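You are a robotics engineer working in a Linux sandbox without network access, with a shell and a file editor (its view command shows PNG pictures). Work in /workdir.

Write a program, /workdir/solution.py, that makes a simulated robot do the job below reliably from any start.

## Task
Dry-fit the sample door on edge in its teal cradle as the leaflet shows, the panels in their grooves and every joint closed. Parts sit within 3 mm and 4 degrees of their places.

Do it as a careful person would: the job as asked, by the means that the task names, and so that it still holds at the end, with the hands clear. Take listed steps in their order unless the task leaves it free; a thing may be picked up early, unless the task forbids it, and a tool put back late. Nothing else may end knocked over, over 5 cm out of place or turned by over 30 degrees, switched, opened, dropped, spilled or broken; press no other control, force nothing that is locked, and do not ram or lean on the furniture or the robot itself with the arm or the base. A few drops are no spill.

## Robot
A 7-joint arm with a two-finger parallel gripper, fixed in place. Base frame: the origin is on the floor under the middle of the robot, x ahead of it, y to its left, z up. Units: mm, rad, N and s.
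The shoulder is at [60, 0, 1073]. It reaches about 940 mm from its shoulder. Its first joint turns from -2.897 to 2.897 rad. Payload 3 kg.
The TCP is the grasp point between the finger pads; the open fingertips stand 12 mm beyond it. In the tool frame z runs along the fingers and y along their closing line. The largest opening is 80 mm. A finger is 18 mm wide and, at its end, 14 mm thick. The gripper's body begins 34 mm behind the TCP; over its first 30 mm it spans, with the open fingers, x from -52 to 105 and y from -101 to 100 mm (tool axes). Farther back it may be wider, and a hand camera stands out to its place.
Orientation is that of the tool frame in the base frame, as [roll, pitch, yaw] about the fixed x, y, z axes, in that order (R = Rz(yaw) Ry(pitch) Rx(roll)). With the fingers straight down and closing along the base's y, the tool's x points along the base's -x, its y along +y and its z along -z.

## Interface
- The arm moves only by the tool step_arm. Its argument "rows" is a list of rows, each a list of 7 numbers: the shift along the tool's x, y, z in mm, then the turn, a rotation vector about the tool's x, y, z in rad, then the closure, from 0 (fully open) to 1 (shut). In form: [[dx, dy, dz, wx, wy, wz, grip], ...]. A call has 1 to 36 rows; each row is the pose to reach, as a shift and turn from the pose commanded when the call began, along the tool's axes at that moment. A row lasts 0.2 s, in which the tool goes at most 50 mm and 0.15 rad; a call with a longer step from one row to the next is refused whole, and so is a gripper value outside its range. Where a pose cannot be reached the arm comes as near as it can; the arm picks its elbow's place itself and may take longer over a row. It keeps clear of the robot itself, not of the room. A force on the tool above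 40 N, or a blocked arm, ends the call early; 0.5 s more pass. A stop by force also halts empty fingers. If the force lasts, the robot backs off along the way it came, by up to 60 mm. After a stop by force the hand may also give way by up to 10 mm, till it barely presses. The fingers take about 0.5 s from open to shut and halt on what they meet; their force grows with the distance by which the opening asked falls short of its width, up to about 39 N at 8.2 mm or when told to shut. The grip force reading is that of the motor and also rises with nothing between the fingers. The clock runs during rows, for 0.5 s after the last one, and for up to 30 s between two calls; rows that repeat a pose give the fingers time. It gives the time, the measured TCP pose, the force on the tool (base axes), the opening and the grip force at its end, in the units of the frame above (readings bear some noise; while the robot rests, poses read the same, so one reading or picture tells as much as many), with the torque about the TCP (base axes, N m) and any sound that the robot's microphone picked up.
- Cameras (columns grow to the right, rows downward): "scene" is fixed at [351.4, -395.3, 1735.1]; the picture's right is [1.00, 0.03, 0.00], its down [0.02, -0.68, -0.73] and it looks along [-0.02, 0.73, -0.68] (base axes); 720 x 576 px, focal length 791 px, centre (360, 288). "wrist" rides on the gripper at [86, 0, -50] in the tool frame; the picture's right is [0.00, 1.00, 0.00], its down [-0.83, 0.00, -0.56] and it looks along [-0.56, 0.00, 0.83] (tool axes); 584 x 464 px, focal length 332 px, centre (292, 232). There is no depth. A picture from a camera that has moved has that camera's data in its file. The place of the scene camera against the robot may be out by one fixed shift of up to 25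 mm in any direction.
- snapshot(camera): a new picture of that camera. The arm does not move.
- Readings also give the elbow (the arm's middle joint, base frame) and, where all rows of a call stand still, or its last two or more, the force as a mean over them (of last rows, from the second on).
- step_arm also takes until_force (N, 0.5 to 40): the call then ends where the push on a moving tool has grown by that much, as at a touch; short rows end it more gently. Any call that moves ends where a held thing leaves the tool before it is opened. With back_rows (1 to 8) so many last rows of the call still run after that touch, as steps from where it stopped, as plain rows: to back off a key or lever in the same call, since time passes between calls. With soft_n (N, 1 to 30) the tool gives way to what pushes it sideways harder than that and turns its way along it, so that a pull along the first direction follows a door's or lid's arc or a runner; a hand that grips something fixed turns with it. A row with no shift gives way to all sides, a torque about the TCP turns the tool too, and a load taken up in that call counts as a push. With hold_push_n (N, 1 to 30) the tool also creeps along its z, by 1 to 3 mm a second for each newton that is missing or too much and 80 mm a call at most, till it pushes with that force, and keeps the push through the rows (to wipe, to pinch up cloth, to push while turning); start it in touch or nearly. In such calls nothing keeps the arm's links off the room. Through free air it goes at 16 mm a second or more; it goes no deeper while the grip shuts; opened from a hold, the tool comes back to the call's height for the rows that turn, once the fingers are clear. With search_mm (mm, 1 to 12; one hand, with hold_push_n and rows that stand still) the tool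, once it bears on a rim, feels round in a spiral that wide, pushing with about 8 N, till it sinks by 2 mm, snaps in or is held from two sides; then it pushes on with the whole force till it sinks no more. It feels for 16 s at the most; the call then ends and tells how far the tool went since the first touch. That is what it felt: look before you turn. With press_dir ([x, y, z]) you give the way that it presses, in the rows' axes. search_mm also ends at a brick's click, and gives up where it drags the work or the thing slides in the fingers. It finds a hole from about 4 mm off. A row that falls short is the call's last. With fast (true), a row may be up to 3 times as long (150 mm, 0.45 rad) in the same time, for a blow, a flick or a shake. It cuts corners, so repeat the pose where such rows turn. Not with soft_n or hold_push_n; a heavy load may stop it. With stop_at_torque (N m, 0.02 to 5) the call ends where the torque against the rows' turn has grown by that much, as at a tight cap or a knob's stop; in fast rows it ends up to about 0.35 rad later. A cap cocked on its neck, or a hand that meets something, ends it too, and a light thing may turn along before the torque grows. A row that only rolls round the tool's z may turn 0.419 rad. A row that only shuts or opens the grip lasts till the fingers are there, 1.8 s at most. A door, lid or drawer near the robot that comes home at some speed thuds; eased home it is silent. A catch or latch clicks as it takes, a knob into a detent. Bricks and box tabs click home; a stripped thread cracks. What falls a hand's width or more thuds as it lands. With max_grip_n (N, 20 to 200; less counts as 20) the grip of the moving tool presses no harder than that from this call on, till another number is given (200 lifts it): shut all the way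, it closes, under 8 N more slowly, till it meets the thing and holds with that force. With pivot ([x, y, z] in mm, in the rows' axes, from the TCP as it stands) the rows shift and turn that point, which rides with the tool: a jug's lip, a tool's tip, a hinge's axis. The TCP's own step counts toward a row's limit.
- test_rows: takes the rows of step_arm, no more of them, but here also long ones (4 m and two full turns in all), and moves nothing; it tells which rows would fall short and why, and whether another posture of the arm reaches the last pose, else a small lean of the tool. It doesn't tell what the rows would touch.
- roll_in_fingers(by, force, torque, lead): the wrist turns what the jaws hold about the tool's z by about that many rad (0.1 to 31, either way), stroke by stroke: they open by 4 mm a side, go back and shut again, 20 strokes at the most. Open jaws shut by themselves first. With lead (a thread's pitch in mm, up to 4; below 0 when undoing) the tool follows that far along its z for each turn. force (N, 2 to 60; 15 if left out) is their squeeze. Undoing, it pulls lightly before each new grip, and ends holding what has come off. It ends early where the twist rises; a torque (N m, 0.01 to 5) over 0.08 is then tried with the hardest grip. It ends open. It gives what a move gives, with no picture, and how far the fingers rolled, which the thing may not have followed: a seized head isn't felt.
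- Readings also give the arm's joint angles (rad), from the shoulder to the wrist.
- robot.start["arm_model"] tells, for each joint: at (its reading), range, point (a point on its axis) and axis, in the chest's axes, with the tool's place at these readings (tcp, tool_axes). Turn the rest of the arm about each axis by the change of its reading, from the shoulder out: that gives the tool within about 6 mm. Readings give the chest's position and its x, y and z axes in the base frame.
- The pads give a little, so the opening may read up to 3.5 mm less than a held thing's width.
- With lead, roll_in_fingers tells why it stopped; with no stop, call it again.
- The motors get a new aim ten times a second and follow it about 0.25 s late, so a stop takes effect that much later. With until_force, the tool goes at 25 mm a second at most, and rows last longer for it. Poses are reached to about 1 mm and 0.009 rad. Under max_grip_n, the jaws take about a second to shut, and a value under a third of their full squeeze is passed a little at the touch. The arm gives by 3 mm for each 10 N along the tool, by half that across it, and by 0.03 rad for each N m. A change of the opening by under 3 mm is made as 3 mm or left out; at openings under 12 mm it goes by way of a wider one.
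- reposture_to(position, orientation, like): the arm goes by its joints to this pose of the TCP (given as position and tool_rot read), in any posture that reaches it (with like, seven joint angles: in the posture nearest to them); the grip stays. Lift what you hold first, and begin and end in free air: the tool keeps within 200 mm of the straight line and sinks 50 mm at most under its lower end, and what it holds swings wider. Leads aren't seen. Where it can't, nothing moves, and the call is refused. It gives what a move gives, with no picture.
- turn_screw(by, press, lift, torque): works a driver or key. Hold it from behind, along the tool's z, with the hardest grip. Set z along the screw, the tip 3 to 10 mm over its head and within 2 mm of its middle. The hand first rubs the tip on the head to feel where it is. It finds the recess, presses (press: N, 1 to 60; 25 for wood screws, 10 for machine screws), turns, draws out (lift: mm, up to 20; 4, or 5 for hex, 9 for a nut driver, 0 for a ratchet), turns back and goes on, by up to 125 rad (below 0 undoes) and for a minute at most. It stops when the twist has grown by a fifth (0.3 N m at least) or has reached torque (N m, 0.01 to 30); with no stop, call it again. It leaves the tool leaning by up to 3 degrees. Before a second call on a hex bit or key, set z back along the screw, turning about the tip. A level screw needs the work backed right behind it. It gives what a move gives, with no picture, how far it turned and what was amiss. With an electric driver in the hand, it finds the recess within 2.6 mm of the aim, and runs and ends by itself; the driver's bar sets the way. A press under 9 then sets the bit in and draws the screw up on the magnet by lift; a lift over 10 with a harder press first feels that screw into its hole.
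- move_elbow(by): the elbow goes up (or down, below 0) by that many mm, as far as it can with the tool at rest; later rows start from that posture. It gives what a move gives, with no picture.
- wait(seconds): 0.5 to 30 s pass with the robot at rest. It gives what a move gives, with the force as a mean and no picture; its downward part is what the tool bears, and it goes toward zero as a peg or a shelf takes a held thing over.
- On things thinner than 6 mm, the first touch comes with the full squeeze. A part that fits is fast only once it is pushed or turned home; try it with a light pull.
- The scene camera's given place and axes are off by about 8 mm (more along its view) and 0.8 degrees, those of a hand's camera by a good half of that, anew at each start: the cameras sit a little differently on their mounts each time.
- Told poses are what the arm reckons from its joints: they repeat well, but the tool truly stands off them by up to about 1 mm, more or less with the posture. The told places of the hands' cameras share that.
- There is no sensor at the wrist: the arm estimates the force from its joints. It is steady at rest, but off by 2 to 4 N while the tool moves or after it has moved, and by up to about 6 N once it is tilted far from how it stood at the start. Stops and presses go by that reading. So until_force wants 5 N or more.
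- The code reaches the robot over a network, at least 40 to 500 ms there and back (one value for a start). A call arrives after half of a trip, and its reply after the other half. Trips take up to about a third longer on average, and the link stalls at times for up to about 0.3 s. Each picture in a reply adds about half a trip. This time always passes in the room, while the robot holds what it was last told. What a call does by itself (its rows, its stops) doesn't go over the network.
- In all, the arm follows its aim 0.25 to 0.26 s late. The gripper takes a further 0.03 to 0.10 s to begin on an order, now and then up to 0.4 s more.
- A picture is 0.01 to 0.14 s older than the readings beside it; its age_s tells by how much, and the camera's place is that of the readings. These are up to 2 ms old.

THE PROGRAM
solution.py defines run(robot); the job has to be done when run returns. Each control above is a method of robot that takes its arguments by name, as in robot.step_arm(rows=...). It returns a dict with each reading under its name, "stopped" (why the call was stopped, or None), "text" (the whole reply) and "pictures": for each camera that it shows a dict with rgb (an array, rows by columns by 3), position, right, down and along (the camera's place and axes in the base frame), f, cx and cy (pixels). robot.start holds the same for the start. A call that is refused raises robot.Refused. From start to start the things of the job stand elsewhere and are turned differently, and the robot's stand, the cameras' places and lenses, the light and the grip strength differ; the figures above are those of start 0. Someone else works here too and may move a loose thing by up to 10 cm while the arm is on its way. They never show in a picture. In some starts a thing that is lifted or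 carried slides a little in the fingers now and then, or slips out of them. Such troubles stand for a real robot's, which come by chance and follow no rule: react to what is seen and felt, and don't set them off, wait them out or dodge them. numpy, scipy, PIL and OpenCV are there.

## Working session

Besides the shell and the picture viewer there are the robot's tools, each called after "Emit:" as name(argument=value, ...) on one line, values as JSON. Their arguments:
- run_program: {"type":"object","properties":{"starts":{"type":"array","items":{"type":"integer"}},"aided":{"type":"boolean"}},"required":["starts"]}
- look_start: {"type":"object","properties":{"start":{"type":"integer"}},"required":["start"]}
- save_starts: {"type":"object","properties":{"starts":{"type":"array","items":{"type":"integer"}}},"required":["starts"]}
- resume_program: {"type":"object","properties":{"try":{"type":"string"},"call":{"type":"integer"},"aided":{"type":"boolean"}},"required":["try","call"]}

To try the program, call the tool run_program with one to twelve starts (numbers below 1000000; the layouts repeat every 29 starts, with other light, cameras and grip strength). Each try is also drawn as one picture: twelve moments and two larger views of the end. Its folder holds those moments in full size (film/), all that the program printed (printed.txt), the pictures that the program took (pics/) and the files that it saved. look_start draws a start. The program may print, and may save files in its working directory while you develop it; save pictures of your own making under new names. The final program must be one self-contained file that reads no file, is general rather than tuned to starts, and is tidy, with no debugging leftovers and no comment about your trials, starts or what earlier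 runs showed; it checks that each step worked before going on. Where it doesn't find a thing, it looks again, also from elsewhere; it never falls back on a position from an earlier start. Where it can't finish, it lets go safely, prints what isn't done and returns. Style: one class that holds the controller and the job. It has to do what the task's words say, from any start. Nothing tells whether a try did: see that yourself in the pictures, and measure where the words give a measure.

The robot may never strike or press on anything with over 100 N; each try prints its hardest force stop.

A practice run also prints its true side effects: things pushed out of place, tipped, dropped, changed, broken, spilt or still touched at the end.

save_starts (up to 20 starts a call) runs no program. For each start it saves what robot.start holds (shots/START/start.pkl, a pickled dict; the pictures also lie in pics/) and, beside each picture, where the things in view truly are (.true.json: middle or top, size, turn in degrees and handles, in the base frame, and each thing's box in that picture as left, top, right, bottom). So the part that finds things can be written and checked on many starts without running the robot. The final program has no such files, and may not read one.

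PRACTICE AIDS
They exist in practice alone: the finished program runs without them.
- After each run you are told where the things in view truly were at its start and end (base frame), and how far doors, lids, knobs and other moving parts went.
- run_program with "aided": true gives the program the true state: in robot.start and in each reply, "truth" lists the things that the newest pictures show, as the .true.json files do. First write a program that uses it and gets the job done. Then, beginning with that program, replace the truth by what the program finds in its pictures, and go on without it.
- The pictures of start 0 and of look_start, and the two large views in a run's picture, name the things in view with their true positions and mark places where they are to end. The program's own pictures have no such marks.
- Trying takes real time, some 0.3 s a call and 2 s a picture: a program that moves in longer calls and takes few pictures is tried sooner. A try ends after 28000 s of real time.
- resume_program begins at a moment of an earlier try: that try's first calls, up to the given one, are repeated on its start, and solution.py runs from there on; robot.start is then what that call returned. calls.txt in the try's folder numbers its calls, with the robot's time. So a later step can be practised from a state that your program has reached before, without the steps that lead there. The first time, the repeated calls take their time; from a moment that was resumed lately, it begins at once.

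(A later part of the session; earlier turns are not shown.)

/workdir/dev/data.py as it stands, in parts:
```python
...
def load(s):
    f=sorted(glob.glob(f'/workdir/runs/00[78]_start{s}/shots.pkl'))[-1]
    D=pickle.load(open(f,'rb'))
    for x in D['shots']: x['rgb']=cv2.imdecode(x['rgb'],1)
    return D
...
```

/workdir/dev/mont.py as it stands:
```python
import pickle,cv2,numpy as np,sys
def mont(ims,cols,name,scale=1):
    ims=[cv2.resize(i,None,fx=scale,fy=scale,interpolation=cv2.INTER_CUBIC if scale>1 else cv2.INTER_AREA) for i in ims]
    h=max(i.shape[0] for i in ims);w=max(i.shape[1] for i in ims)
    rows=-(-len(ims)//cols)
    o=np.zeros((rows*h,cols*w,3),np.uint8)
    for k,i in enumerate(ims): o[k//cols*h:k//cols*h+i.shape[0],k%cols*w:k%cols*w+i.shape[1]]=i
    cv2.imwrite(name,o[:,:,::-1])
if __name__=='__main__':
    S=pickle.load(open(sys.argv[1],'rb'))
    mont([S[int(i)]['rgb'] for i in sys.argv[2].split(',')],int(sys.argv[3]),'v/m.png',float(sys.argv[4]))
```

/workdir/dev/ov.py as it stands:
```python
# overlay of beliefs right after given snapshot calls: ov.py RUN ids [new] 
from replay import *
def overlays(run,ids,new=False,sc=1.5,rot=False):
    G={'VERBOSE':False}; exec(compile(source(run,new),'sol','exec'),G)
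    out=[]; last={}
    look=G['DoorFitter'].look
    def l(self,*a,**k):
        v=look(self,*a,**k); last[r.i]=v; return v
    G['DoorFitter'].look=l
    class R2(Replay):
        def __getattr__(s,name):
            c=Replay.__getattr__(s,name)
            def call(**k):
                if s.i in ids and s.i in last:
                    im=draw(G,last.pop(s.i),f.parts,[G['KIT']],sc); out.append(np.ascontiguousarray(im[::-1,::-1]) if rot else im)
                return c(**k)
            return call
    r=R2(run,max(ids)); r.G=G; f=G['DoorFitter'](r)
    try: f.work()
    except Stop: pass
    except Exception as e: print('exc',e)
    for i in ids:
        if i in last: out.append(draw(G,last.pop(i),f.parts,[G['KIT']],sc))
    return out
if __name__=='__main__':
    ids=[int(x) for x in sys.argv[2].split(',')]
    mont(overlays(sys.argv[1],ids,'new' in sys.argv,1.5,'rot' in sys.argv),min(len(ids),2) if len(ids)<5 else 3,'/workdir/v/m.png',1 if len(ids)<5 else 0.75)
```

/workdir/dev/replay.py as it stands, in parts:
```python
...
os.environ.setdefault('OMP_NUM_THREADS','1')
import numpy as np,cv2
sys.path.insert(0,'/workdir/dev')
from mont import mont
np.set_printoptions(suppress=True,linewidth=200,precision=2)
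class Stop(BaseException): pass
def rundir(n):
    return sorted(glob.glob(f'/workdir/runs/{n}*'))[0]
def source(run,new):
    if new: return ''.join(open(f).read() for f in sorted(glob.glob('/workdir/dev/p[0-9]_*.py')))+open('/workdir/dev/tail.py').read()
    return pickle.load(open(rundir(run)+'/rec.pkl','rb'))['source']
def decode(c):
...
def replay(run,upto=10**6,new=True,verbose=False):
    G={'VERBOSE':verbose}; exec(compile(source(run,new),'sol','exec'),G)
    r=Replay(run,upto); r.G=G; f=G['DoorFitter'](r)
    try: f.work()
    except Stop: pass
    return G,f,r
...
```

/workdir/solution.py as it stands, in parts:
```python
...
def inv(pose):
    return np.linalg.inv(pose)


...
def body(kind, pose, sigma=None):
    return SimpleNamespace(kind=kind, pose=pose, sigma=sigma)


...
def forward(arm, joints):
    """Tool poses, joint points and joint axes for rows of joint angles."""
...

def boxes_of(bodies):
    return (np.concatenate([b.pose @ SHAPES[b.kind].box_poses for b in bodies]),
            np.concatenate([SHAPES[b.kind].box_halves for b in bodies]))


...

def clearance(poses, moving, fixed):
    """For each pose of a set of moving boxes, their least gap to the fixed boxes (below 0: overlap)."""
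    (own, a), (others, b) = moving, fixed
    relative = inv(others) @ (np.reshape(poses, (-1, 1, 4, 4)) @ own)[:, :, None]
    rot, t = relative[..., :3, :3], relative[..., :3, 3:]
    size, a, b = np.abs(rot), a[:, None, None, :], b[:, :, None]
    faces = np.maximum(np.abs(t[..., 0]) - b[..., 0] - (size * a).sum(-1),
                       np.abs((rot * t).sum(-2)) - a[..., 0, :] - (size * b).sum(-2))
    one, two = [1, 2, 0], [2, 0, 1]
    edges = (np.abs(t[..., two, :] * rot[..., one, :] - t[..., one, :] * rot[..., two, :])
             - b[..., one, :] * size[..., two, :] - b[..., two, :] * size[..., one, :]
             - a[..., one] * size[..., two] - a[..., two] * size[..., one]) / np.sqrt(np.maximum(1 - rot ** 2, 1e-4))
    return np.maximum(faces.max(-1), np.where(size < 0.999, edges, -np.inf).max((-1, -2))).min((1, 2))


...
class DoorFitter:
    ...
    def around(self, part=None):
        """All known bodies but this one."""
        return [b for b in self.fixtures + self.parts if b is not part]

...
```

View /workdir/v/m.png

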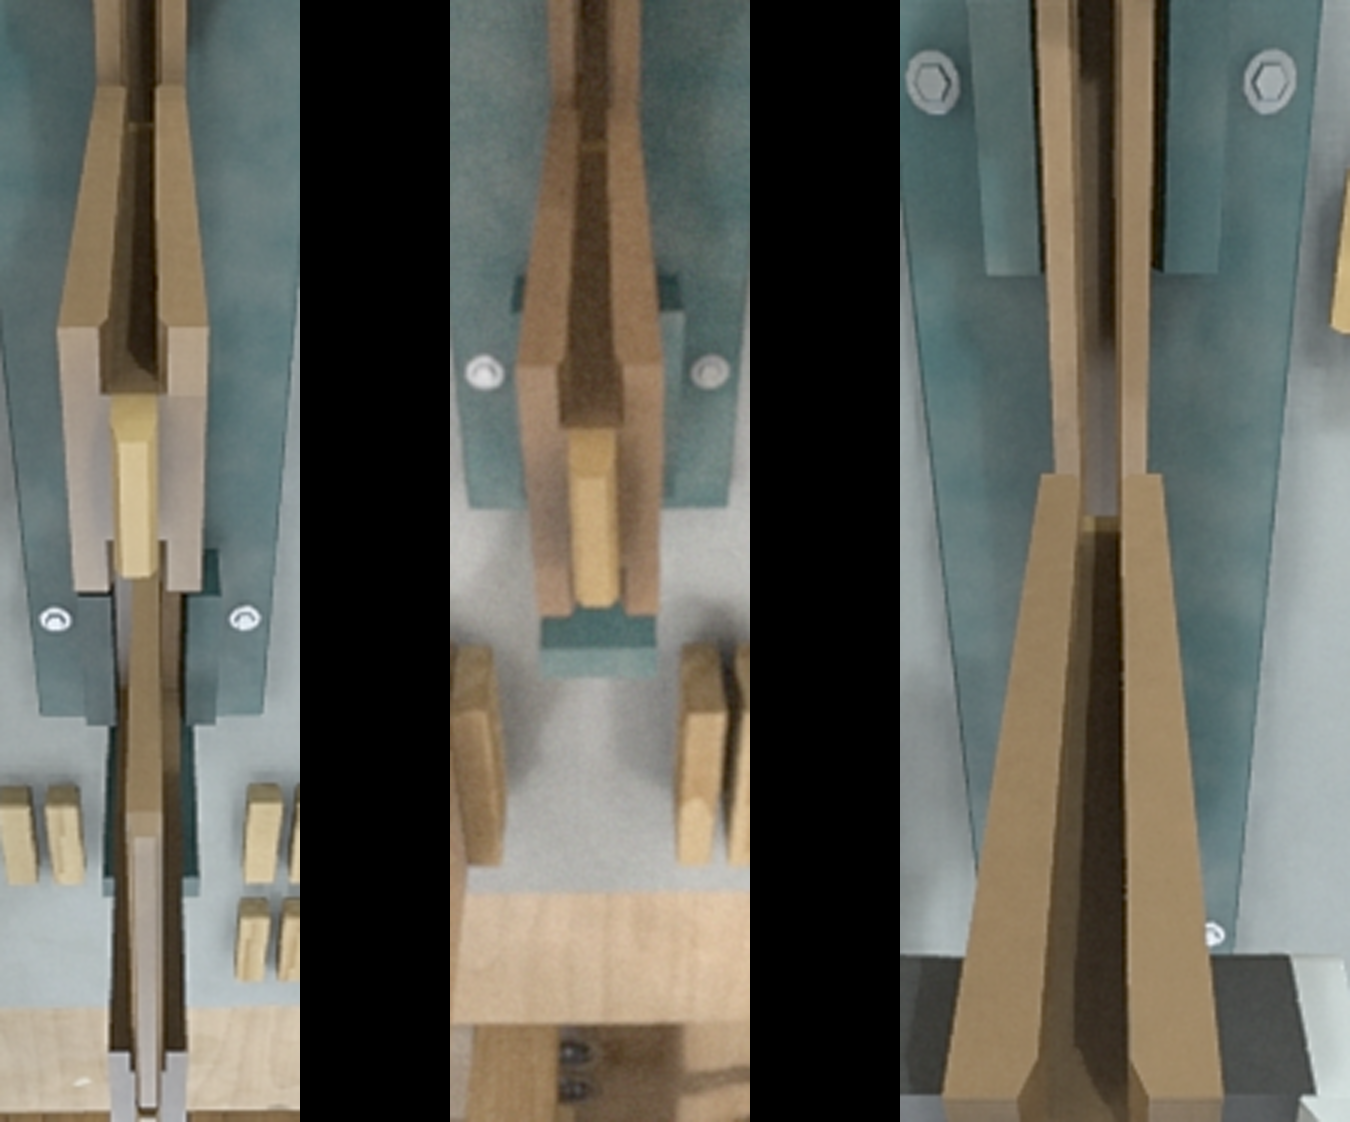

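```bash
cd /workdir/dev && grep -v "inspect bottom" ../runs/014_start24/log.txt | cut -c1-170 | sed -n '49,90p'; echo; grep -v "inspect bottom" ../runs/014_start1/log.txt | cut -c1-170 | sed -n '63,88p'; grep -E "pick|drag|MISH|kit" ../runs/014_start26/log.txt | cut -c1-200;  grep -E "drag|MISH" ../runs/014_start{6,8,11,20}/log.txt | cut -c1-200
```

```text
147 pick panel 0 28 [311.1 50.8 63.2] [0 0 50.5 180 0 0]
149 refit panel 0.59 [-0.74 -0.21 0.06 -0.14 -0.13 -0.95] [310.4 50.6 63.3]
153 gap 6 31.4 [-0.4 1.4 0.3]
158 refit panel 0.56 [0.12 -0.93 0.2 -0.31 -0.5 0.24] [-53.1 -1.4 159.5]
161 refit panel 0.65 [0.28 -0.98 0.2 -0.37 -0.69 0.27] [-53.8 -0.3 127.2]
163 lower [-0.11 0.17 -0] [1.6 1.1 1.1] True
165 slide [0.42 0.01 0.79] [-1.1 -1.6 -0.6] False
171 inspect panel 0.73 0.61 [-70.1 -0.05 109.5] 111.5
171 inspect end rail 0.56 0.39 [-138.4 0.34 110.1] 121.7
171 STEP mid rail
171 pick mid rail 1.5 72 [88.9 -117.5 10.6] [0 4 -48 39 -39 83.7]
174 refit mid rail 0.7 [-0.04 0.18 -0.46 0.05 -0.06 1.1] [88.9 -118 10.8]
178 gap 45.1 30.8 [1.4 1.4 1.4]
184 refit mid rail 0.72 [-0.49 0.07 1.3 0.41 0.01 -0.22] [55.3 0.65 158]
187 refit mid rail 0.68 [-0.27 -0.29 1.3 -0.36 0.03 -0.19] [54.2 0.72 125.7]
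189 lower [-0.62 -0.73 1.1] [0.8 1.7 -0.2] True
195 inspect panel 0.74 0.61 [-70 -0.09 109.5] 111.6
195 inspect end rail 0.56 0.4 [-138.3 0.35 110.1] 112.9
195 inspect mid rail 0.55 0.49 [54.5 0.07 110] 113
195 STEP mid rail
195 pick mid rail 0 41 [54.5 0.07 110] [0 0 41 180 0 0]
197 refit mid rail 0.55 [1.2 0.36 0.25 -0.05 -0.13 -0.31] [55.7 0.42 110.3]
201 gap 19 30.8 [2.1 0.5 0.1]
203 slide [6.7 0.72 1.4] [3.4 0.9 -0.8] True
205 slide [7.5 1.3 2] [-0.4 0.2 0.3] True
207 slide [7.4 -0.18 1.8] [-1.6 0.1 -0.7] True
209 slide [7.4 2.1 2] [-1.8 0.5 -3] True
211 slide [7.3 -1.3 1.7] [-1 -2.3 0] True
211 MISHAP the mid rail would not slide home
217 refit mid rail 0.44 [0.3 -0.65 0.21 -0.12 -0.67 -0.02] [55.2 -0.24 158.6]
219 lower [-0.39 0.59 0.18] [0.4 0 2] True
224 inspect panel 0.59 0.52 [-71.3 -0.03 109.5] 112.5
224 inspect end rail 0.26 0.3 [-142.8 0.11 110] 114.6
224 inspect mid rail 0.57 0.49 [54.5 0.05 110.1] 112.9
234 survey [bot[-0 0 33]0.68 pan[-71 -0 109]0.65 mid[55 0 110]0.72 pan[311 -60 64]0.52 top[-261 -136 22]0.71 end[-423 -36 10]0.64]
234 STEP left end rail
234 pick end rail 4.2 72 [-422.8 -36.1 10.4] [-0 -9 15 -46.7 -46.7 -80.9]
236 refit end rail 0.59 [0.02 -0.31 0.4 -0.16 0.39 -1.6] [-422.7 -35.7 10.7]
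240 gap 44.6 31.3 [0.5 0 0.5]
247 refit end rail 0.56 [0.26 0.62 -0.03 0.56 0.42 -0.02] [0.15 -118.8 48.8]
249 lower [-0.55 -0.42 0.2] [1.6 1.7 1.2] True
254 inspect panel 0.48 0.44 [-71.3 -0.05 109.5] 112.7

164 inspect end rail 0.56 0.37 [-138.1 0.09 110] 119.4
164 inspect mid rail 0.56 0.51 [57.9 -0.09 110] 112.8
174 survey [pan[-68 -0 109]0.66 bot[-0 -0 32]0.73 end[-138 0 110]0.65 mid[58 -0 110]0.66 pan[311 -60 64]0.61 top[201 -135 22]0.77 end[-302 4 10]0.71]
174 STEP mid rail
174 pick mid rail 0 41 [57.9 -0.09 110] [0 0 41 180 0 0]
176 refit mid rail 0.55 [-0.17 -0.21 0.22 -0.33 -0.19 0.67] [58 0.12 110.2]
180 gap 19 35.3 [-3 -0.5 -0.4]
182 slide [6.5 0.54 1.9] [-0.8 -2.7 0.7] True
184 slide [-0.74 0.47 1.9] [-3.5 -0.5 -1.8] False
190 inspect panel 0.68 0.42 [-69.4 -0.09 109.5] 113.6
190 inspect end rail 0.6 0.53 [-138.2 0.13 110] 110.8
190 inspect mid rail 0.69 0.57 [0.57 0.05 110] 112.9
190 STEP right end rail
190 pick end rail 3.3 60 [-302 4.1 9.5] [0 6.5 -15 80.2 -80.2 61.5]
193 refit end rail 0.75 [0 0.59 0.79 0.05 0.01 -1.4] [-301.2 4 10.1]
197 gap 44.7 35.1 [0.2 -1.3 -1.2]
204 refit end rail 0.16 [-0.22 2.2 3 -0.26 0.17 -0.11] [-90.8 -119.8 50.6]
206 lower [-0.72 0.4 -0.17] [-2.4 -1.6 1.5] True
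211 inspect panel 0.11 0.54 [-63.7 -0 109.5] 113.9
211 inspect end rail 0.3 0.44 [-136.7 -0.19 110] 113.6
211 inspect mid rail 0.46 0.5 [1.5 -0.11 110] 114.6
211 MISHAP a part of the door is not where it was put
214 inspect panel 0.16 0.43 [-62 0.15 109.5] 113.8
214 inspect mid rail 0.45 0.56 [1.6 -0.13 110] 113.5
224 survey [pan[-69 0 114]0.66 bot[0 -0 32]0.73 mid[2 -0 110]0.66 pan[311 -60 64]0.57 top[201 -134 21]0.78]
224 STEP left end rail
11 kit 0.73 [0.8 5285] [2.2 -0.86 -1.8 -0.04 0.05 0.42] [pan[310 -60 64]0.75 pan[311 51 64]0.78 top[0 110 21]0.89 bot[-64 -150 23]0.77 end[-158 -87 10]0.81 end[-263 150 9]0.76 mid[-340 -157 10]0.79]
11 pick bottom stile 0 41 [-64 -150.2 22.7] [0 0 13.5 180 0 0]
32 pick end rail 1.8 72 [-263.2 150.4 9.2] [0 6.5 -15 58.1 -58.1 75.7]
50 pick end rail 4.5 72 [0.14 -117.7 8.7] [0 4 48 97.5 97.5 -45.5]
83 pick end rail 0 41 [-137.7 0.12 110] [0 0 41 180 0 0]
90 MISHAP the end rail slipped out of the fingers
105 pick end rail 0 41 [-136.8 0.37 110.1] [0 0 41 180 0 0]
126 pick panel 0 28 [310.7 50.4 64.1] [0 0 50.5 180 0 0]
150 pick mid rail 0 72 [-340 -157.2 9.8] [0 -4 -40 -35.2 -35.2 -84.9]
176 pick mid rail 0 41 [55.3 0.13 110.1] [0 0 41 180 0 0]
190 pick end rail 3.2 72 [-157.9 -86.7 9.5] [0 9 48 97.5 97.5 -45.5]
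216 pick panel 0 28 [310.5 -60.3 64.4] [0 0 50.5 180 0 0]
238 MISHAP the top stile can't be gripped
251 MISHAP the top stile can't be gripped
264 MISHAP the top stile can't be gripped
../runs/014_start6/log.txt:46 drag end rail [-295.2 126.1 9.7] [-277.5 143.8 9.7] [25 30] 12 0.37
../runs/014_start6/log.txt:55 dragged -3.9 [-1.5 -1.8 6.1] None
../runs/014_start6/log.txt:171 MISHAP the end rail is no longer where it was
../runs/014_start6/log.txt:184 drag end rail [-279.2 141.1 9.1] [-304.2 141.1 9.1] [25 30] 12 0.87
../runs/014_start6/log.txt:191 dragged -3.8 [0.2 0.5 11.4] None
../runs/014_start6/log.txt:199 MISHAP the end rail is no longer where it was
../runs/014_start20/log.txt:41 MISHAP the top stile slipped out of the fingers
```

```bash
cd /workdir/dev && python tr.py 014_start24 40 70 all | grep -E "wrist" | cut -c1-260;  python tr.py 014_start1 160 224 all | grep -E "wrist|scene|stopp|thud" | cut -c1-260 | uniq -f1; python ov.py 014_start24 42,69,128,137
```

```text
42 wrist sti[-1.4  0.  32. ]-180/0 sti[  0.  110.3  22. ]0/180 end[-423.6  -36.1    9. ]1/90 mid[-333.8  -45.3   21. ]-51/90 end[  -1.4 -118.8   44. ]0/90 pan[309.7 -59.4  64. ]0/0
50 wrist sti[-1.4  0.  32. ]-180/0 sti[  0.  110.3  22. ]0/180 end[-423.6  -36.1    9. ]1/90 mid[-333.8  -45.3   21. ]-51/90 end[   4.9 -118.1    9. ]0/90 pan[309.7 -59.4  64. ]0/0
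61 wrist sti[-1.4  0.  32. ]-180/0 sti[  0.  110.3  22. ]0/180 end[-423.6  -36.1    9. ]1/90 mid[  88.4 -118.1   43. ]-180/90 end[   4.9 -118.1    9. ]0/90 pan[309.7  49.5  64. ]0/0
69 wrist sti[-1.4  0.  32. ]-180/0 sti[  0.  110.3  22. ]0/180 end[-423.6  -36.1    9. ]1/90 mid[  87.7 -117.4    9. ]-180/90 end[   4.9 -118.1    9. ]0/90
164 wrist sti[ 1.4  0.  32. ]0/0 sti[ 200.8 -134.4   22. ]0/180 end[-137.2   -0.   110. ]0/180 mid[ 58.7   0.7 110. ]-179/0 end[-301.2    4.2    9. ]89/90 pan[310.4 -60.1  64. ]0/0 pan[-67.2   0.7 109. ]0/0
182 step [  6.6   1.1 152.2] F [ 1.3 -2.5  0.7] T [ 0.23 -0.08  0.03] 19.0 stopped in row 24: the force on the tool changed b  [58.   0.1 -0.1]
190 wrist sti[ 1.4  0.  32. ]0/0 sti[ 200.8 -134.4   22. ]0/180 end[-137.9    0.7  110. ]0/180 mid[  1.4   0.  110. ]-180/0 end[-301.2    4.2    9. ]89/90 pan[310.4 -60.1  64. ]0/0 pan[-70.    0.7 109. ]0/0
203 scene sti[ 0.7 -0.7 32. ]0/0 sti[ 200.8 -134.4   22. ]0/180 end[-137.9    2.1  110. ]1/178 mid[  2.1   2.1 110. ]-180/2 end[-89.8 -54.4  77. ]0/123 pan[310.4 -60.1  64. ]0/0 pan[-65.8   2.1 109. ]0/3
204 wrist sti[ 0.7 -0.7 32. ]0/0 sti[ 200.8 -134.4   22. ]0/180 end[-137.9    2.1  110. ]1/178 mid[  2.1   2.1 110. ]-180/3 end[-89.8 -54.4  77. ]0/123 pan[310.4 -60.1  64. ]0/0 pan[-65.8   2.1 109. ]0/3
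206 step [ -90.2 -103.5   16.6] F [-0.6 -2.8  1.5] T [ 0.14  0.04 -0.08] 44.5 stopped in row 9: the force on the tool changed by  [ 4.4 -0.  16.4]
211 wrist sti[ 0.7 -0.7 32. ]0/0 sti[ 200.8 -134.4   22. ]0/180 end[-137.9    6.4  111. ]0/174 mid[  2.1   6.4 111. ]-180/7 end[-89.8 -58.7  37. ]0/121 pan[310.4 -60.1  64. ]0/0 pan[-65.8   6.4 109. ]0/7
```

View /workdir/v/m.png

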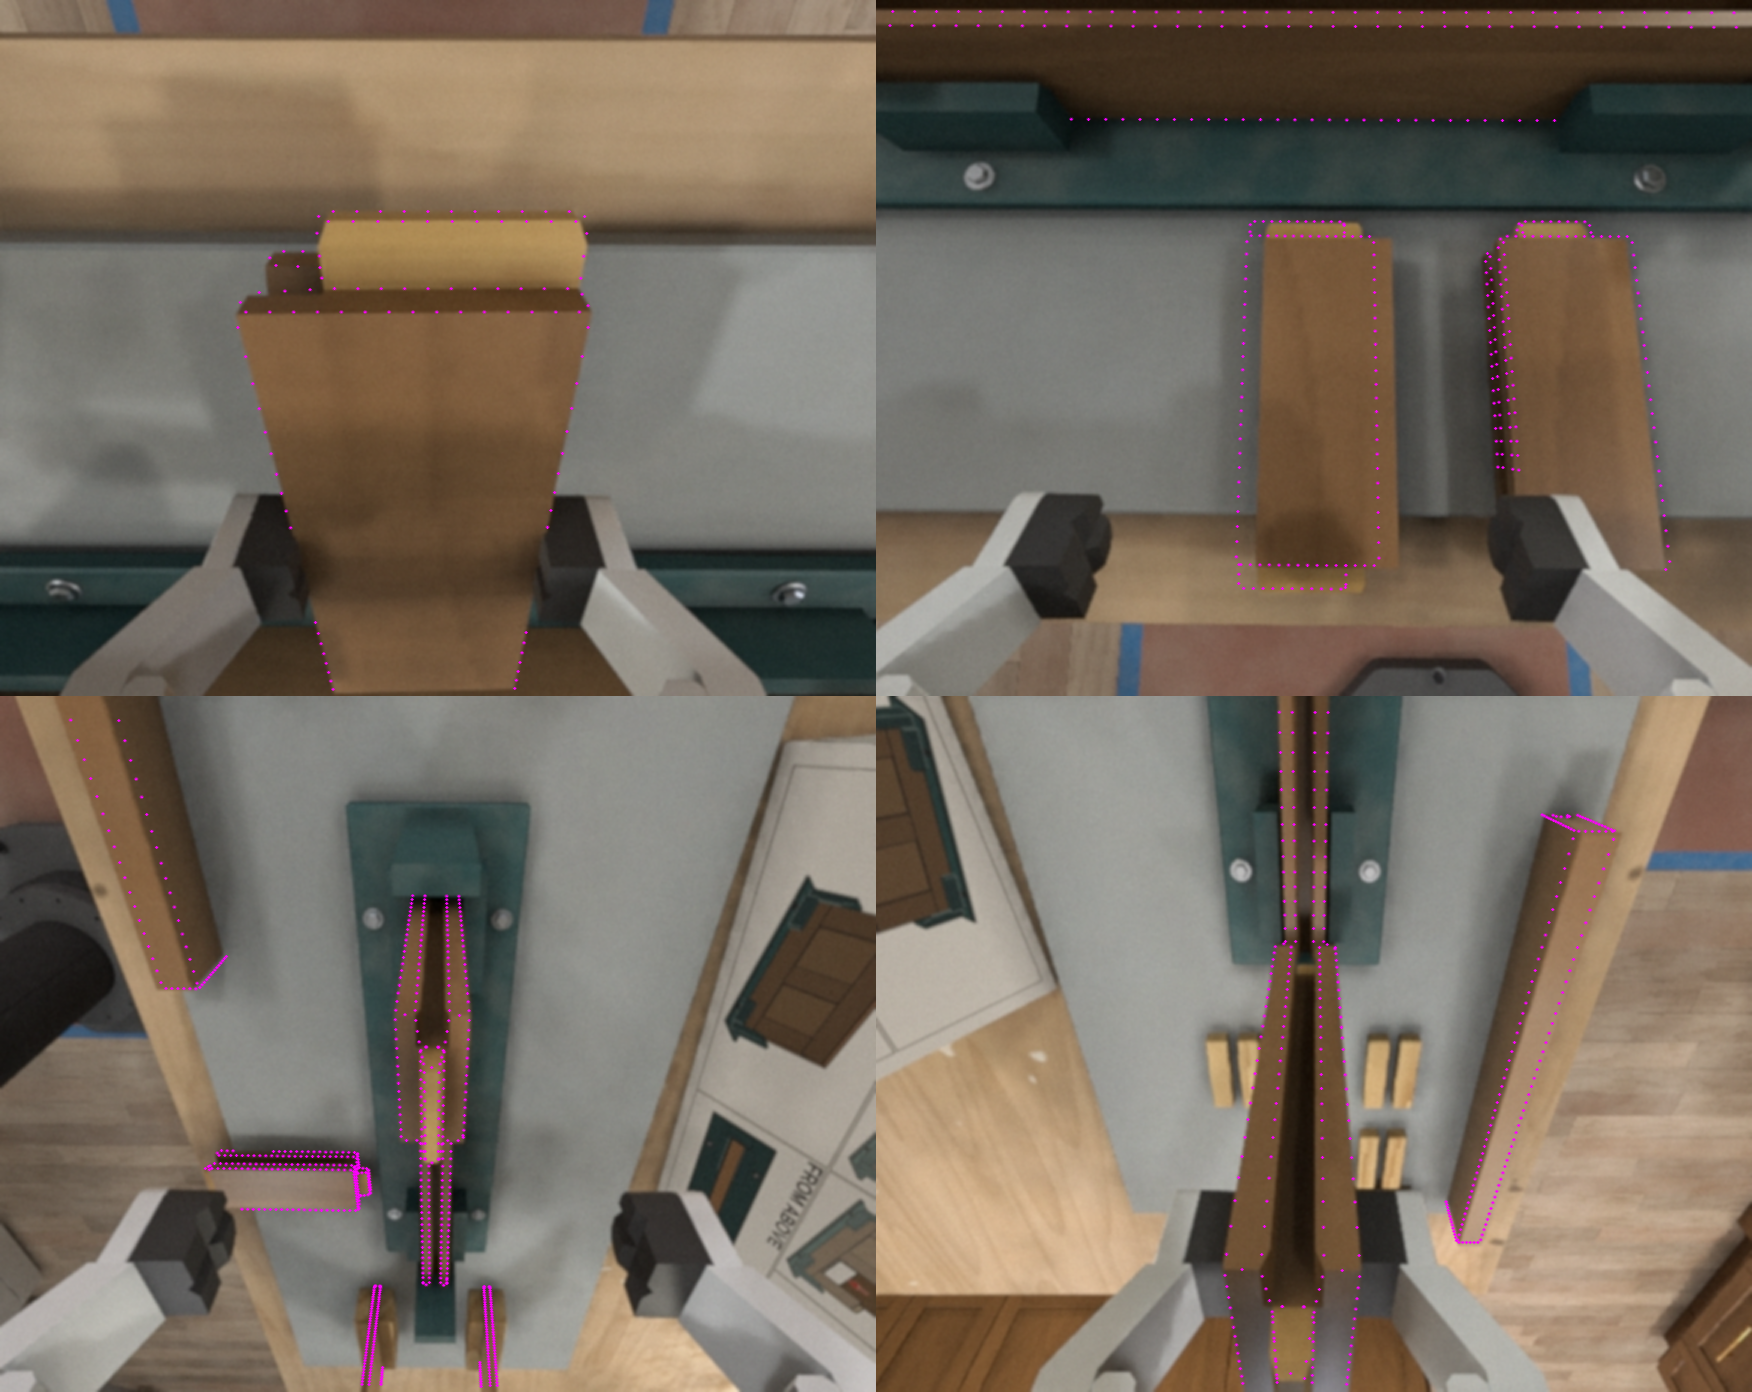

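```bash
cd /workdir/dev && python tr.py 014_start1 193 207 all | cut -c1-260; python tr.py 014_start26 83 92 | cut -c1-260;  python tr.py 014_start20 32 53 all | cut -c1-260; grep -A3 MISH ../runs/014_start{26,20}/log.txt | cut -c1-250 | head -12
```

```text
193 wrist sti[ 1.4  0.  32. ]0/0 sti[ 200.8 -134.4   22. ]0/180 end[-137.9    0.7  110. ]0/180 mid[  1.4   0.  110. ]-180/0 end[-301.2    4.2    9. ]89/90 pan[310.4 -60.1  64. ]0/0 pan[-70.    0.7 109. ]0/0
194 step [-317.2    4.2   86. ] F [ 1.8 -1.5 -1.9] T [ 0.16  0.28 -0.26] 60.1   [0. 0. 0.]
195 step [-317.1    4.9   52.5] F [-1.1  1.7  0.4] T [-0.23 -0.14 -0.05] 60.1   [ 9.3  0.7 32.9]
196 step [-316.7    4.6   16.5] F [ 0.8 -0.9 -1.2] T [-0.02  0.18 -0.1 ] 60.1   [ 9.   0.1 33.8]
197 step [-316.5    4.7   16.6] F [ 1.1 -0.8 -1.2] T [-0.04  0.22 -0.09] 44.7   [0. 0. 0.]
198 step [-316.5    3.8   51.7] F [-1.5 -1.3 -2.1] T [ 0.15 -0.22 -0.17] 44.7   [ -9.   -0.1 -33.8]
199 step [-316.2    4.1   69.9] F [-0.2 -2.6 -2.3] T [ 0.28  0.09 -0.15] 44.7   [ -5.1  -0.1 -19.3]
200 repo [-136.8  -85.6  256.5] F [-1.1 -2.4 -1.3] T [ 0.29 -0.06 -0.14] 44.7   
201 repo [ -90.5 -103.    75.3] F [ 3.  -0.6 -1.3] T [-0.    0.38 -0.02] 44.5   
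202 step [ -90.1 -102.8   55.8] F [-0.3 -1.1 -0.7] T [ 0.15 -0.02 -0.01] 44.5   [ 5.1 -0.  19.3]
203 scene sti[ 0.7 -0.7 32. ]0/0 sti[ 200.8 -134.4   22. ]0/180 end[-137.9    2.1  110. ]1/178 mid[  2.1   2.1 110. ]-180/2 end[-89.8 -54.4  77. ]0/123 pan[310.4 -60.1  64. ]0/0 pan[-65.8   2.1 109. ]0/3
204 wrist sti[ 0.7 -0.7 32. ]0/0 sti[ 200.8 -134.4   22. ]0/180 end[-137.9    2.1  110. ]1/178 mid[  2.1   2.1 110. ]-180/3 end[-89.8 -54.4  77. ]0/123 pan[310.4 -60.1  64. ]0/0 pan[-65.8   2.1 109. ]0/3
205 step [ -90.2 -103.9   26.7] F [-1.  -0.6  0.9] T [ 0.09 -0.15 -0.16] 44.5   [ 8.5 -0.6 27.7]
206 step [ -90.2 -103.5   16.6] F [-0.6 -2.8  1.5] T [ 0.14  0.04 -0.08] 44.5 stopped in row 9: the force on the tool changed by  [ 4.4 -0.  16.4]
207 step [ -90.2 -103.5   16.6] F [-0.4 -3.   1.4] T [ 0.13  0.04 -0.08] 59.5   [0. 0. 0.]
83 wrist sti[ 1. -0. 32.]-180/0 end[-138.    1.  110.]-180/0
84 repo [-137.8    1.1  220.4] F [-0.5  0.3  0.6] T [-0.11  0.08 -0.13] 80.0   
85 wrist sti[ 1. -0. 32.]-180/0 end[-138.    1.  110.]-180/0
86 step [-137.8    1.   220.7] F [-0.6  0.   0.5] T [-0.08  0.06 -0.14] 40.9   [0. 0. 0.]
87 step [-137.6    0.8  185.4] F [ 0.6 -0.1  0.5] T [-0.03  0.   -0.07] 40.9   [ 0.2  0.  35.3]
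88 step [-137.4    0.9  150.5] F [ 0.9 -1.   0.7] T [ 0.02  0.07 -0.06] 40.9   [-0.1 -0.1 35. ]
89 step [-137.4    0.8  150.6] F [ 0.8 -1.1  1.1] T [ 0.03  0.08 -0.07] 18.9   [0. 0. 0.]
90 step [-137.1    1.   219.9] F [ 0.7  1.2 -1.5] T [-0.14  0.11  0.01] 5.0   [  0.1   0.1 -69. ]
91 step [-137.2    0.9  219.7] F [ 0.7  1.2 -0.8] T [-0.15  0.1   0.01] 18.9   [0. 0. 0.]
92 step [-137.3    0.2  279.6] F [-0.9  1.  -0.2] T [-0.26 -0.1  -0.19] 18.9   [  0.1   0.1 -60. ]
32 step [-29.8   0.8  91.1] F [-0.3 -2.1  0.5] T [ 0.21 -0.02 -0.11] 79.6   [0. 0. 0.]
33 repo [   0.  -157.3  260.3] F [-0.6 -1.   2.3] T [-0.02  0.26 -0.33] 79.6   
34 wrist sti[ 0.7  0.7 32. ]0/0 sti[ -0.  110.3  22. ]0/180 end[-404.5 -149.9    9. ]-148/90 mid[-350.  -140.7    9. ]-145/90 end[-241.1 -146.4    9. ]-68/90 pan[310.4 -60.1  64. ]0/0 pan[310.4  50.2  64. ]0/0
35 repo [  0.5 111.9 105.9] F [-0.4 -1.3  0.6] T [ 0.12 -0.06 -0.18] 79.6   
36 wrist sti[ 0.7  0.7 32. ]0/0 sti[ -0.  110.3  22. ]0/180 end[-404.5 -149.9    9. ]-148/90 mid[-350.  -140.7    9. ]-145/90 end[-241.1 -146.4    9. ]-68/90 pan[310.4 -60.1  64. ]0/0
37 step [  0.4 111.7 106.2] F [-0.2 -1.1  0.5] T [ 0.08 -0.06 -0.17] 40.5   [0. 0. 0.]
38 step [  0.6 111.4  72.1] F [0.7 0.3 1.2] T [ 0.08  0.09 -0.1 ] 40.5   [ 0.7  0.9 34.7]
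39 step [  1.  110.9  36.3] F [1.1 0.2 1.3] T [-0.05  0.02 -0.04] 40.5   [ 0.1  0.5 35. ]
40 step [  1.  110.9  36.5] F [0.7 0.8 1.3] T [-0.06 -0.01 -0.05] 19.0   [0. 0. 0.]
41 step [  1.  111.2  73.5] F [ 0.1 -0.1 -0.9] T [ 0.06 -0.04 -0.16] 0.0 stopped in row 5: the held thing left the tool; th  [ -0.1  -0.6 -37. ]
42 step [  0.9 111.2  73.6] F [ 0.2 -0.1 -0.8] T [ 0.05 -0.04 -0.16] 13.9   [0. 0. 0.]
43 step [  0.7 110.7 133.5] F [ 0.8 -0.8 -0.9] T [ 0.16  0.1  -0.24] 13.9   [ -0.2  -0.9 -60. ]
44 step [  0.7 110.7 133.7] F [ 0.7 -0.7 -0.4] T [ 0.13  0.11 -0.25] 79.7   [0. 0. 0.]
45 repo [   0.2 -157.   260.6] F [0.4 1.4 1.7] T [-0.09  0.23 -0.08] 79.7   
46 wrist sti[ 0.7  0.7 32. ]0/0 sti[ -0.7 112.4  22. ]0/180 end[-404.5 -149.9    9. ]-148/90 mid[-350.  -140.7    9. ]-145/90 end[-241.1 -146.4    9. ]-68/90 pan[310.4 -60.1  64. ]0/0 pan[310.4  50.2  64. ]0/0
47 repo [   0.1 -184.1  306.9] F [ 2.3  0.9 -2.5] T [ 0.01  0.19 -0.08] 79.7   
48 wrist sti[ 0.7  0.7 32. ]0/0 sti[ -0.7 112.4  22. ]0/180 end[-404.5 -149.9    9. ]-148/90 mid[-350.  -140.7    9. ]-145/90 end[-241.1 -146.4    9. ]-68/90 pan[310.4 -60.1  64. ]0/0 pan[310.4  50.2  64. ]0/0
49 repo [-300.3 -152.5  310.1] F [ 1.2 -0.2  0. ] T [ 0.1   0.11 -0.11] 79.7   
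50 wrist sti[ 0.7  0.7 32. ]0/0 sti[ -0.7 112.4  22. ]0/180 end[-404.5 -149.9    9. ]-148/90 mid[-350.  -140.7    9. ]-145/90 end[-241.1 -146.4    9. ]-68/90 pan[310.4 -60.1  64. ]0/0
51 repo [-282.   -69.4  313.5] F [-1.1 -0.8 -1.5] T [ 0.27  0.11 -0.45] 79.7   
52 wrist sti[ 0.7  0.7 32. ]0/0 sti[ -0.7 112.4  22. ]0/180 end[-404.5 -149.9    9. ]-148/90 mid[-350.  -140.7    9. ]-145/90 end[-241.1 -146.4    9. ]-68/90 pan[310.4 -60.1  64. ]0/0
53 repo [-41.8 -68.9 313.1] F [-1.6 -1.1  0.6] T [-0.05 -0.22 -0.28] 79.7   
../runs/014_start26/log.txt:90 MISHAP the end rail slipped out of the fingers
../runs/014_start26/log.txt-95 inspect bottom stile 0.88 0.66 [0.28 0.32 32.6] 34.7
../runs/014_start26/log.txt-95 inspect end rail 0.74 0.73 [-136.8 0.37 110.1] 110.5
../runs/014_start26/log.txt-105 survey [bot[0 0 33]0.77 end[-137 0 110]0.76 pan[310 -60 64]0.76 pan[311 50 64]0.82 top[0 110 21]0.89 end[-158 -87 9]0.80 mid[-340 -157 10]0.80]
--
../runs/014_start26/log.txt:238 MISHAP the top stile can't be gripped
../runs/014_start26/log.txt-241 inspect bottom stile 0.74 0.62 [0.35 0.15 32.5] 33.9
../runs/014_start26/log.txt-241 inspect end rail 0.72 0.72 [-137.7 0.18 110.1] 110.4
../runs/014_start26/log.txt-241 inspect panel 0.81 0.54 [66.9 -0.24 109.4] 111.6
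--
../runs/014_start26/log.txt:251 MISHAP the top stile can't be gripped
../runs/014_start26/log.txt-254 inspect bottom stile 0.73 0.6 [0.31 0.19 32.5] 34
```

```bash
cd /workdir/dev && python replay.py pics 014_start1 193,203,204,211 2 1.0; python - <<'P'
from replay import *
R=pickle.load(open(rundir('014_start1')+'/rec.pkl','rb'))['calls']
for i in (198,199,200,201,202): print(i,R[i-1][2]['text'][:420].replace('\n',' | ')); print()
P
ls ../runs/014_start1/film; sed -n '195,203p' ../runs/014_start1/calls.txt | cut -c1-100
```

```text
198 time_s: 381.6 | position: [216.9, 792.5, 783.7] | tool_rot: [-3.138, 0.257, -0.803] | force: [-2.0, 0.1, -2.1] | torque: [-0.05, -0.26, -0.17] | finger_gap: 44.7 | grip_force: 35.5 | joint angles: [1.239, 1.203, 0.183, 0.951, 0.063, 0.862, -1.082] | elbow: [151.1, 311.0, 1110.8] | joints allow a turn about the tool's z of: [3.316, -2.793] | chest position: [0.0, 0.2, 1072.9] | chest axes: [[1.0, 0.0, 0.0], [0.0, 1.0, -0.0001], [0.0, 0.000

199 time_s: 382.6 | position: [217.3, 792.5, 801.9] | tool_rot: [-3.14, 0.255, -0.803] | force: [-2.0, -1.7, -2.3] | torque: [0.26, -0.13, -0.15] | finger_gap: 44.7 | grip_force: 34.8 | joint angles: [1.234, 1.164, 0.187, 0.974, 0.061, 0.88, -1.077] | elbow: [152.0, 308.9, 1123.8] | joints allow a turn about the tool's z of: [3.316, -2.793] | chest position: [0.0, 0.2, 1072.9] | chest axes: [[1.0, 0.0, 0.0], [0.0, 1.0, -0.0001], [0.0, 0.0001,

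200 time_s: 385.4 | position: [280.8, 602.2, 988.5] | tool_rot: [-3.101, 0.202, -1.927] | force: [-2.5, -0.9, -1.3] | torque: [0.16, -0.25, -0.14] | finger_gap: 44.7 | grip_force: 34.8 | joint angles: [1.372, 0.278, -0.152, 1.986, -0.003, 0.679, 0.021] | elbow: [105.0, 159.0, 1353.9] | chest position: [0.0, 0.1, 1072.9] | chest axes: [[1.0, -0.0001, 0.0], [0.0001, 1.0, 0.0], [0.0, 0.0, 1.0]]

201 time_s: 386.9 | position: [301.2, 557.2, 807.3] | tool_rot: [-3.14, 0.262, -2.358] | force: [1.7, -2.5, -1.3] | torque: [0.27, 0.27, -0.02] | finger_gap: 44.5 | grip_force: 34.3 | joint angles: [1.438, 0.565, -0.25, 2.155, 0.084, 0.201, 0.379] | elbow: [110.9, 232.1, 1296.7] | chest position: [0.0, 0.2, 1072.9] | chest axes: [[1.0, -0.0001, 0.0], [0.0001, 1.0, -0.0001], [0.0, 0.0001, 1.0]]

202 time_s: 387.9 | position: [301.6, 557.0, 787.8] | tool_rot: [-3.14, 0.263, -2.356] | force: [-1.0, -0.6, -0.7] | torque: [0.09, -0.12, -0.01] | finger_gap: 44.5 | grip_force: 34.2 | joint angles: [1.422, 0.613, -0.23, 2.142, 0.091, 0.164, 0.374] | elbow: [115.1, 242.0, 1285.1] | joints allow a turn about the tool's z of: [2.443, -4.887] | chest position: [0.0, 0.1, 1072.9] | chest axes: [[1.0, 0.0, 0.0], [0.0, 1.0, 0.0], [0.0, 0.0, 1.0]]

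00_0s.png
01_40s.png
02_54s.png
03_86s.png
04_108s.png
05_127s.png
06_161s.png
07_194s.png
08_246s.png
09_293s.png
10_349s.png
11_426s.png
195 375.6 s step_arm
196 378.0 s step_arm
197 379.8 s step_arm
198 381.6 s step_arm
199 382.6 s step_arm
200 385.4 s reposture_to
201 386.9 s reposture_to
202 387.9 s step_arm
203 388.1 s snapshot
```

View /workdir/v/m.png

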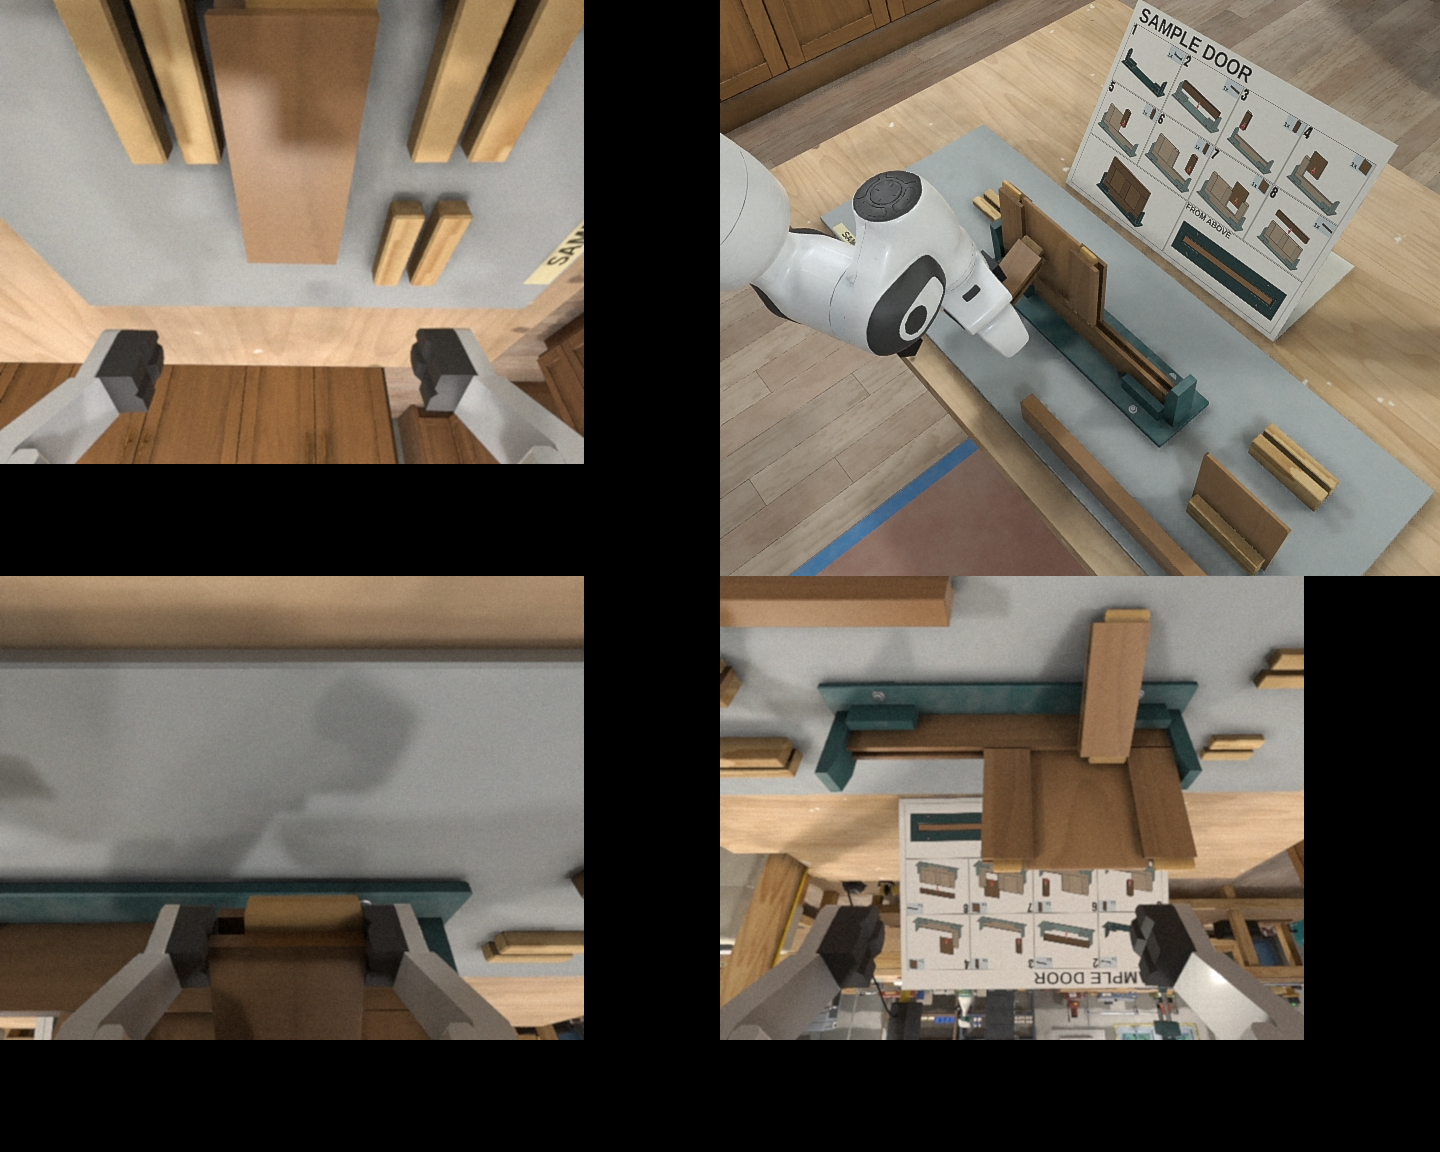

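```bash
cd /workdir/dev && cat > t19.py <<'P'
from replay import *
G,f,r=replay('014_start1',199,False)
globals().update({k:G[k] for k in ('forward','inv','clearance','boxes_of','body','apply')})
for a,b in ((199,200),(200,201)):
    qa,qb=(np.array(r.calls[i-1][2]['joint angles']) for i in (a,b))
    print('like',np.array(r.calls[b-1][1]['like']),qb)
    tools=inv(f.frame)@forward(f.arm,np.linspace(qa,qb,11))[0]
    print((tools@f.in_hand)[:,:3,3].round().tolist())
    print(clearance(tools@f.in_hand,boxes_of([body(f.held.kind,np.eye(4))]),boxes_of(f.around(f.held))).round())
open('/workdir/solution.py','w').write(f'''
import numpy as np
def show(robot,tag):
    r=robot.snapshot(camera="scene"); t=r["truth"]; t=t["things"] if isinstance(t,dict) else t
    print(tag,[(x["name"],x["centre"],x["tilt"]) for x in t if "rail" in x["name"] or "panel" in x["name"]])
def run(robot):
    show(robot,"a")
    robot.reposture_to(**{r.calls[199][1]!r}); show(robot,"b")
    robot.reposture_to(**{r.calls[200][1]!r}); show(robot,"c")
''')
P
python t19.py
```

```text
like [ 1.42  0.28 -0.2   1.99  0.01  0.67  0.01] [ 1.37  0.28 -0.15  1.99 -0.    0.68  0.02]
[[-301.0, 3.0, 63.0], [-294.0, -2.0, 85.0], [-283.0, -8.0, 106.0], [-270.0, -15.0, 128.0], [-255.0, -22.0, 149.0], [-237.0, -31.0, 169.0], [-217.0, -41.0, 189.0], [-197.0, -53.0, 207.0], [-175.0, -67.0, 224.0], [-153.0, -82.0, 239.0], [-131.0, -100.0, 251.0]]
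[42. 51. 40. 36. 34. 35. 37. 36. 41. 55. 69.]
like [ 1.44  0.56 -0.25  2.16  0.1   0.2   0.36] [ 1.44  0.56 -0.25  2.15  0.08  0.2   0.38]
[[-131.0, -100.0, 251.0], [-129.0, -99.0, 231.0], [-128.0, -99.0, 212.0], [-125.0, -100.0, 192.0], [-122.0, -101.0, 174.0], [-118.0, -102.0, 155.0], [-114.0, -105.0, 137.0], [-109.0, -107.0, 119.0], [-103.0, -110.0, 102.0], [-97.0, -114.0, 85.0], [-90.0, -117.0, 69.0]]
[69. 49. 34. 26. 27. 28. 30. 33. 35. 39. 32.]
```

Emit:
resume_program(try="014_start1", call=199, aided=true)

```text
start 1: the program ran to its end; ended at 389 s after 5 calls; force stops 0; side effects: door rail b is still touched; picture: runs/015_start1/film.png
truly, at the start (base frame, mm): door stile middle [363.0, 453.0, 754.0], turned -41.0 degrees; door stile middle [516.0, 643.0, 754.0], turned -45.0 degrees; end rail middle [169.0, 671.0, 741.0], turned 48.0 degrees; mid rail middle [229.0, 613.0, 741.0], turned -54.0 degrees; end rail middle [228.0, 782.0, 741.0], turned 44.0 degrees; door panel middle [615.0, 304.0, 796.0], turned -45.0 degrees; door panel middle [693.0, 382.0, 796.0], turned -45.0 degrees; door cradle middle [438.0, 566.0, 777.0], turned -45.0 degrees; sample door kit board middle [438.0, 566.0, 743.0], turned -45.0 degrees
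truly, at the end (base frame, mm): door stile middle [439.0, 566.0, 764.0], turned -45.0 degrees; door stile middle [485.0, 329.0, 754.0], turned -45.0 degrees; end rail middle [341.0, 664.0, 842.0], turned -45.0 degrees; mid rail middle [437.0, 567.0, 842.0], turned 135.0 degrees; end rail middle [334.0, 589.0, 834.0], turned -45.0 degrees; door panel middle [615.0, 304.0, 796.0], turned -45.0 degrees; door panel middle [389.0, 615.0, 841.0], turned -45.0 degrees; door cradle middle [438.0, 566.0, 777.0], turned -45.0 degrees; sample door kit board middle [438.0, 566.0, 743.0], turned -45.0 degrees; sample door leaflet middle [608.0, 787.0, 853.0], turned -44.0 degrees
a [('end rail', [341.0, 664.0, 842.0], 180), ('mid rail', [437.0, 568.0, 842.0], 0), ('end rail', [181.0, 833.0, 796.0], 90), ('door panel', [615.0, 304.0, 796.0], 0), ('door panel', [389.0, 616.0, 841.0], 0)]
b [('end rail', [341.0, 664.0, 842.0], 180), ('mid rail', [437.0, 568.0, 842.0], 0), ('end rail', [303.0, 651.0, 979.0], 87), ('door panel', [615.0, 304.0, 796.0], 0), ('door panel', [389.0, 616.0, 841.0], 0)]
c [('end rail', [340.0, 663.0, 842.0], 179), ('mid rail', [437.0, 567.0, 842.0], 1), ('end rail', [334.0, 589.0, 834.0], 130), ('door panel', [615.0, 304.0, 796.0], 0), ('door panel', [389.0, 614.0, 841.0], 1)]
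```

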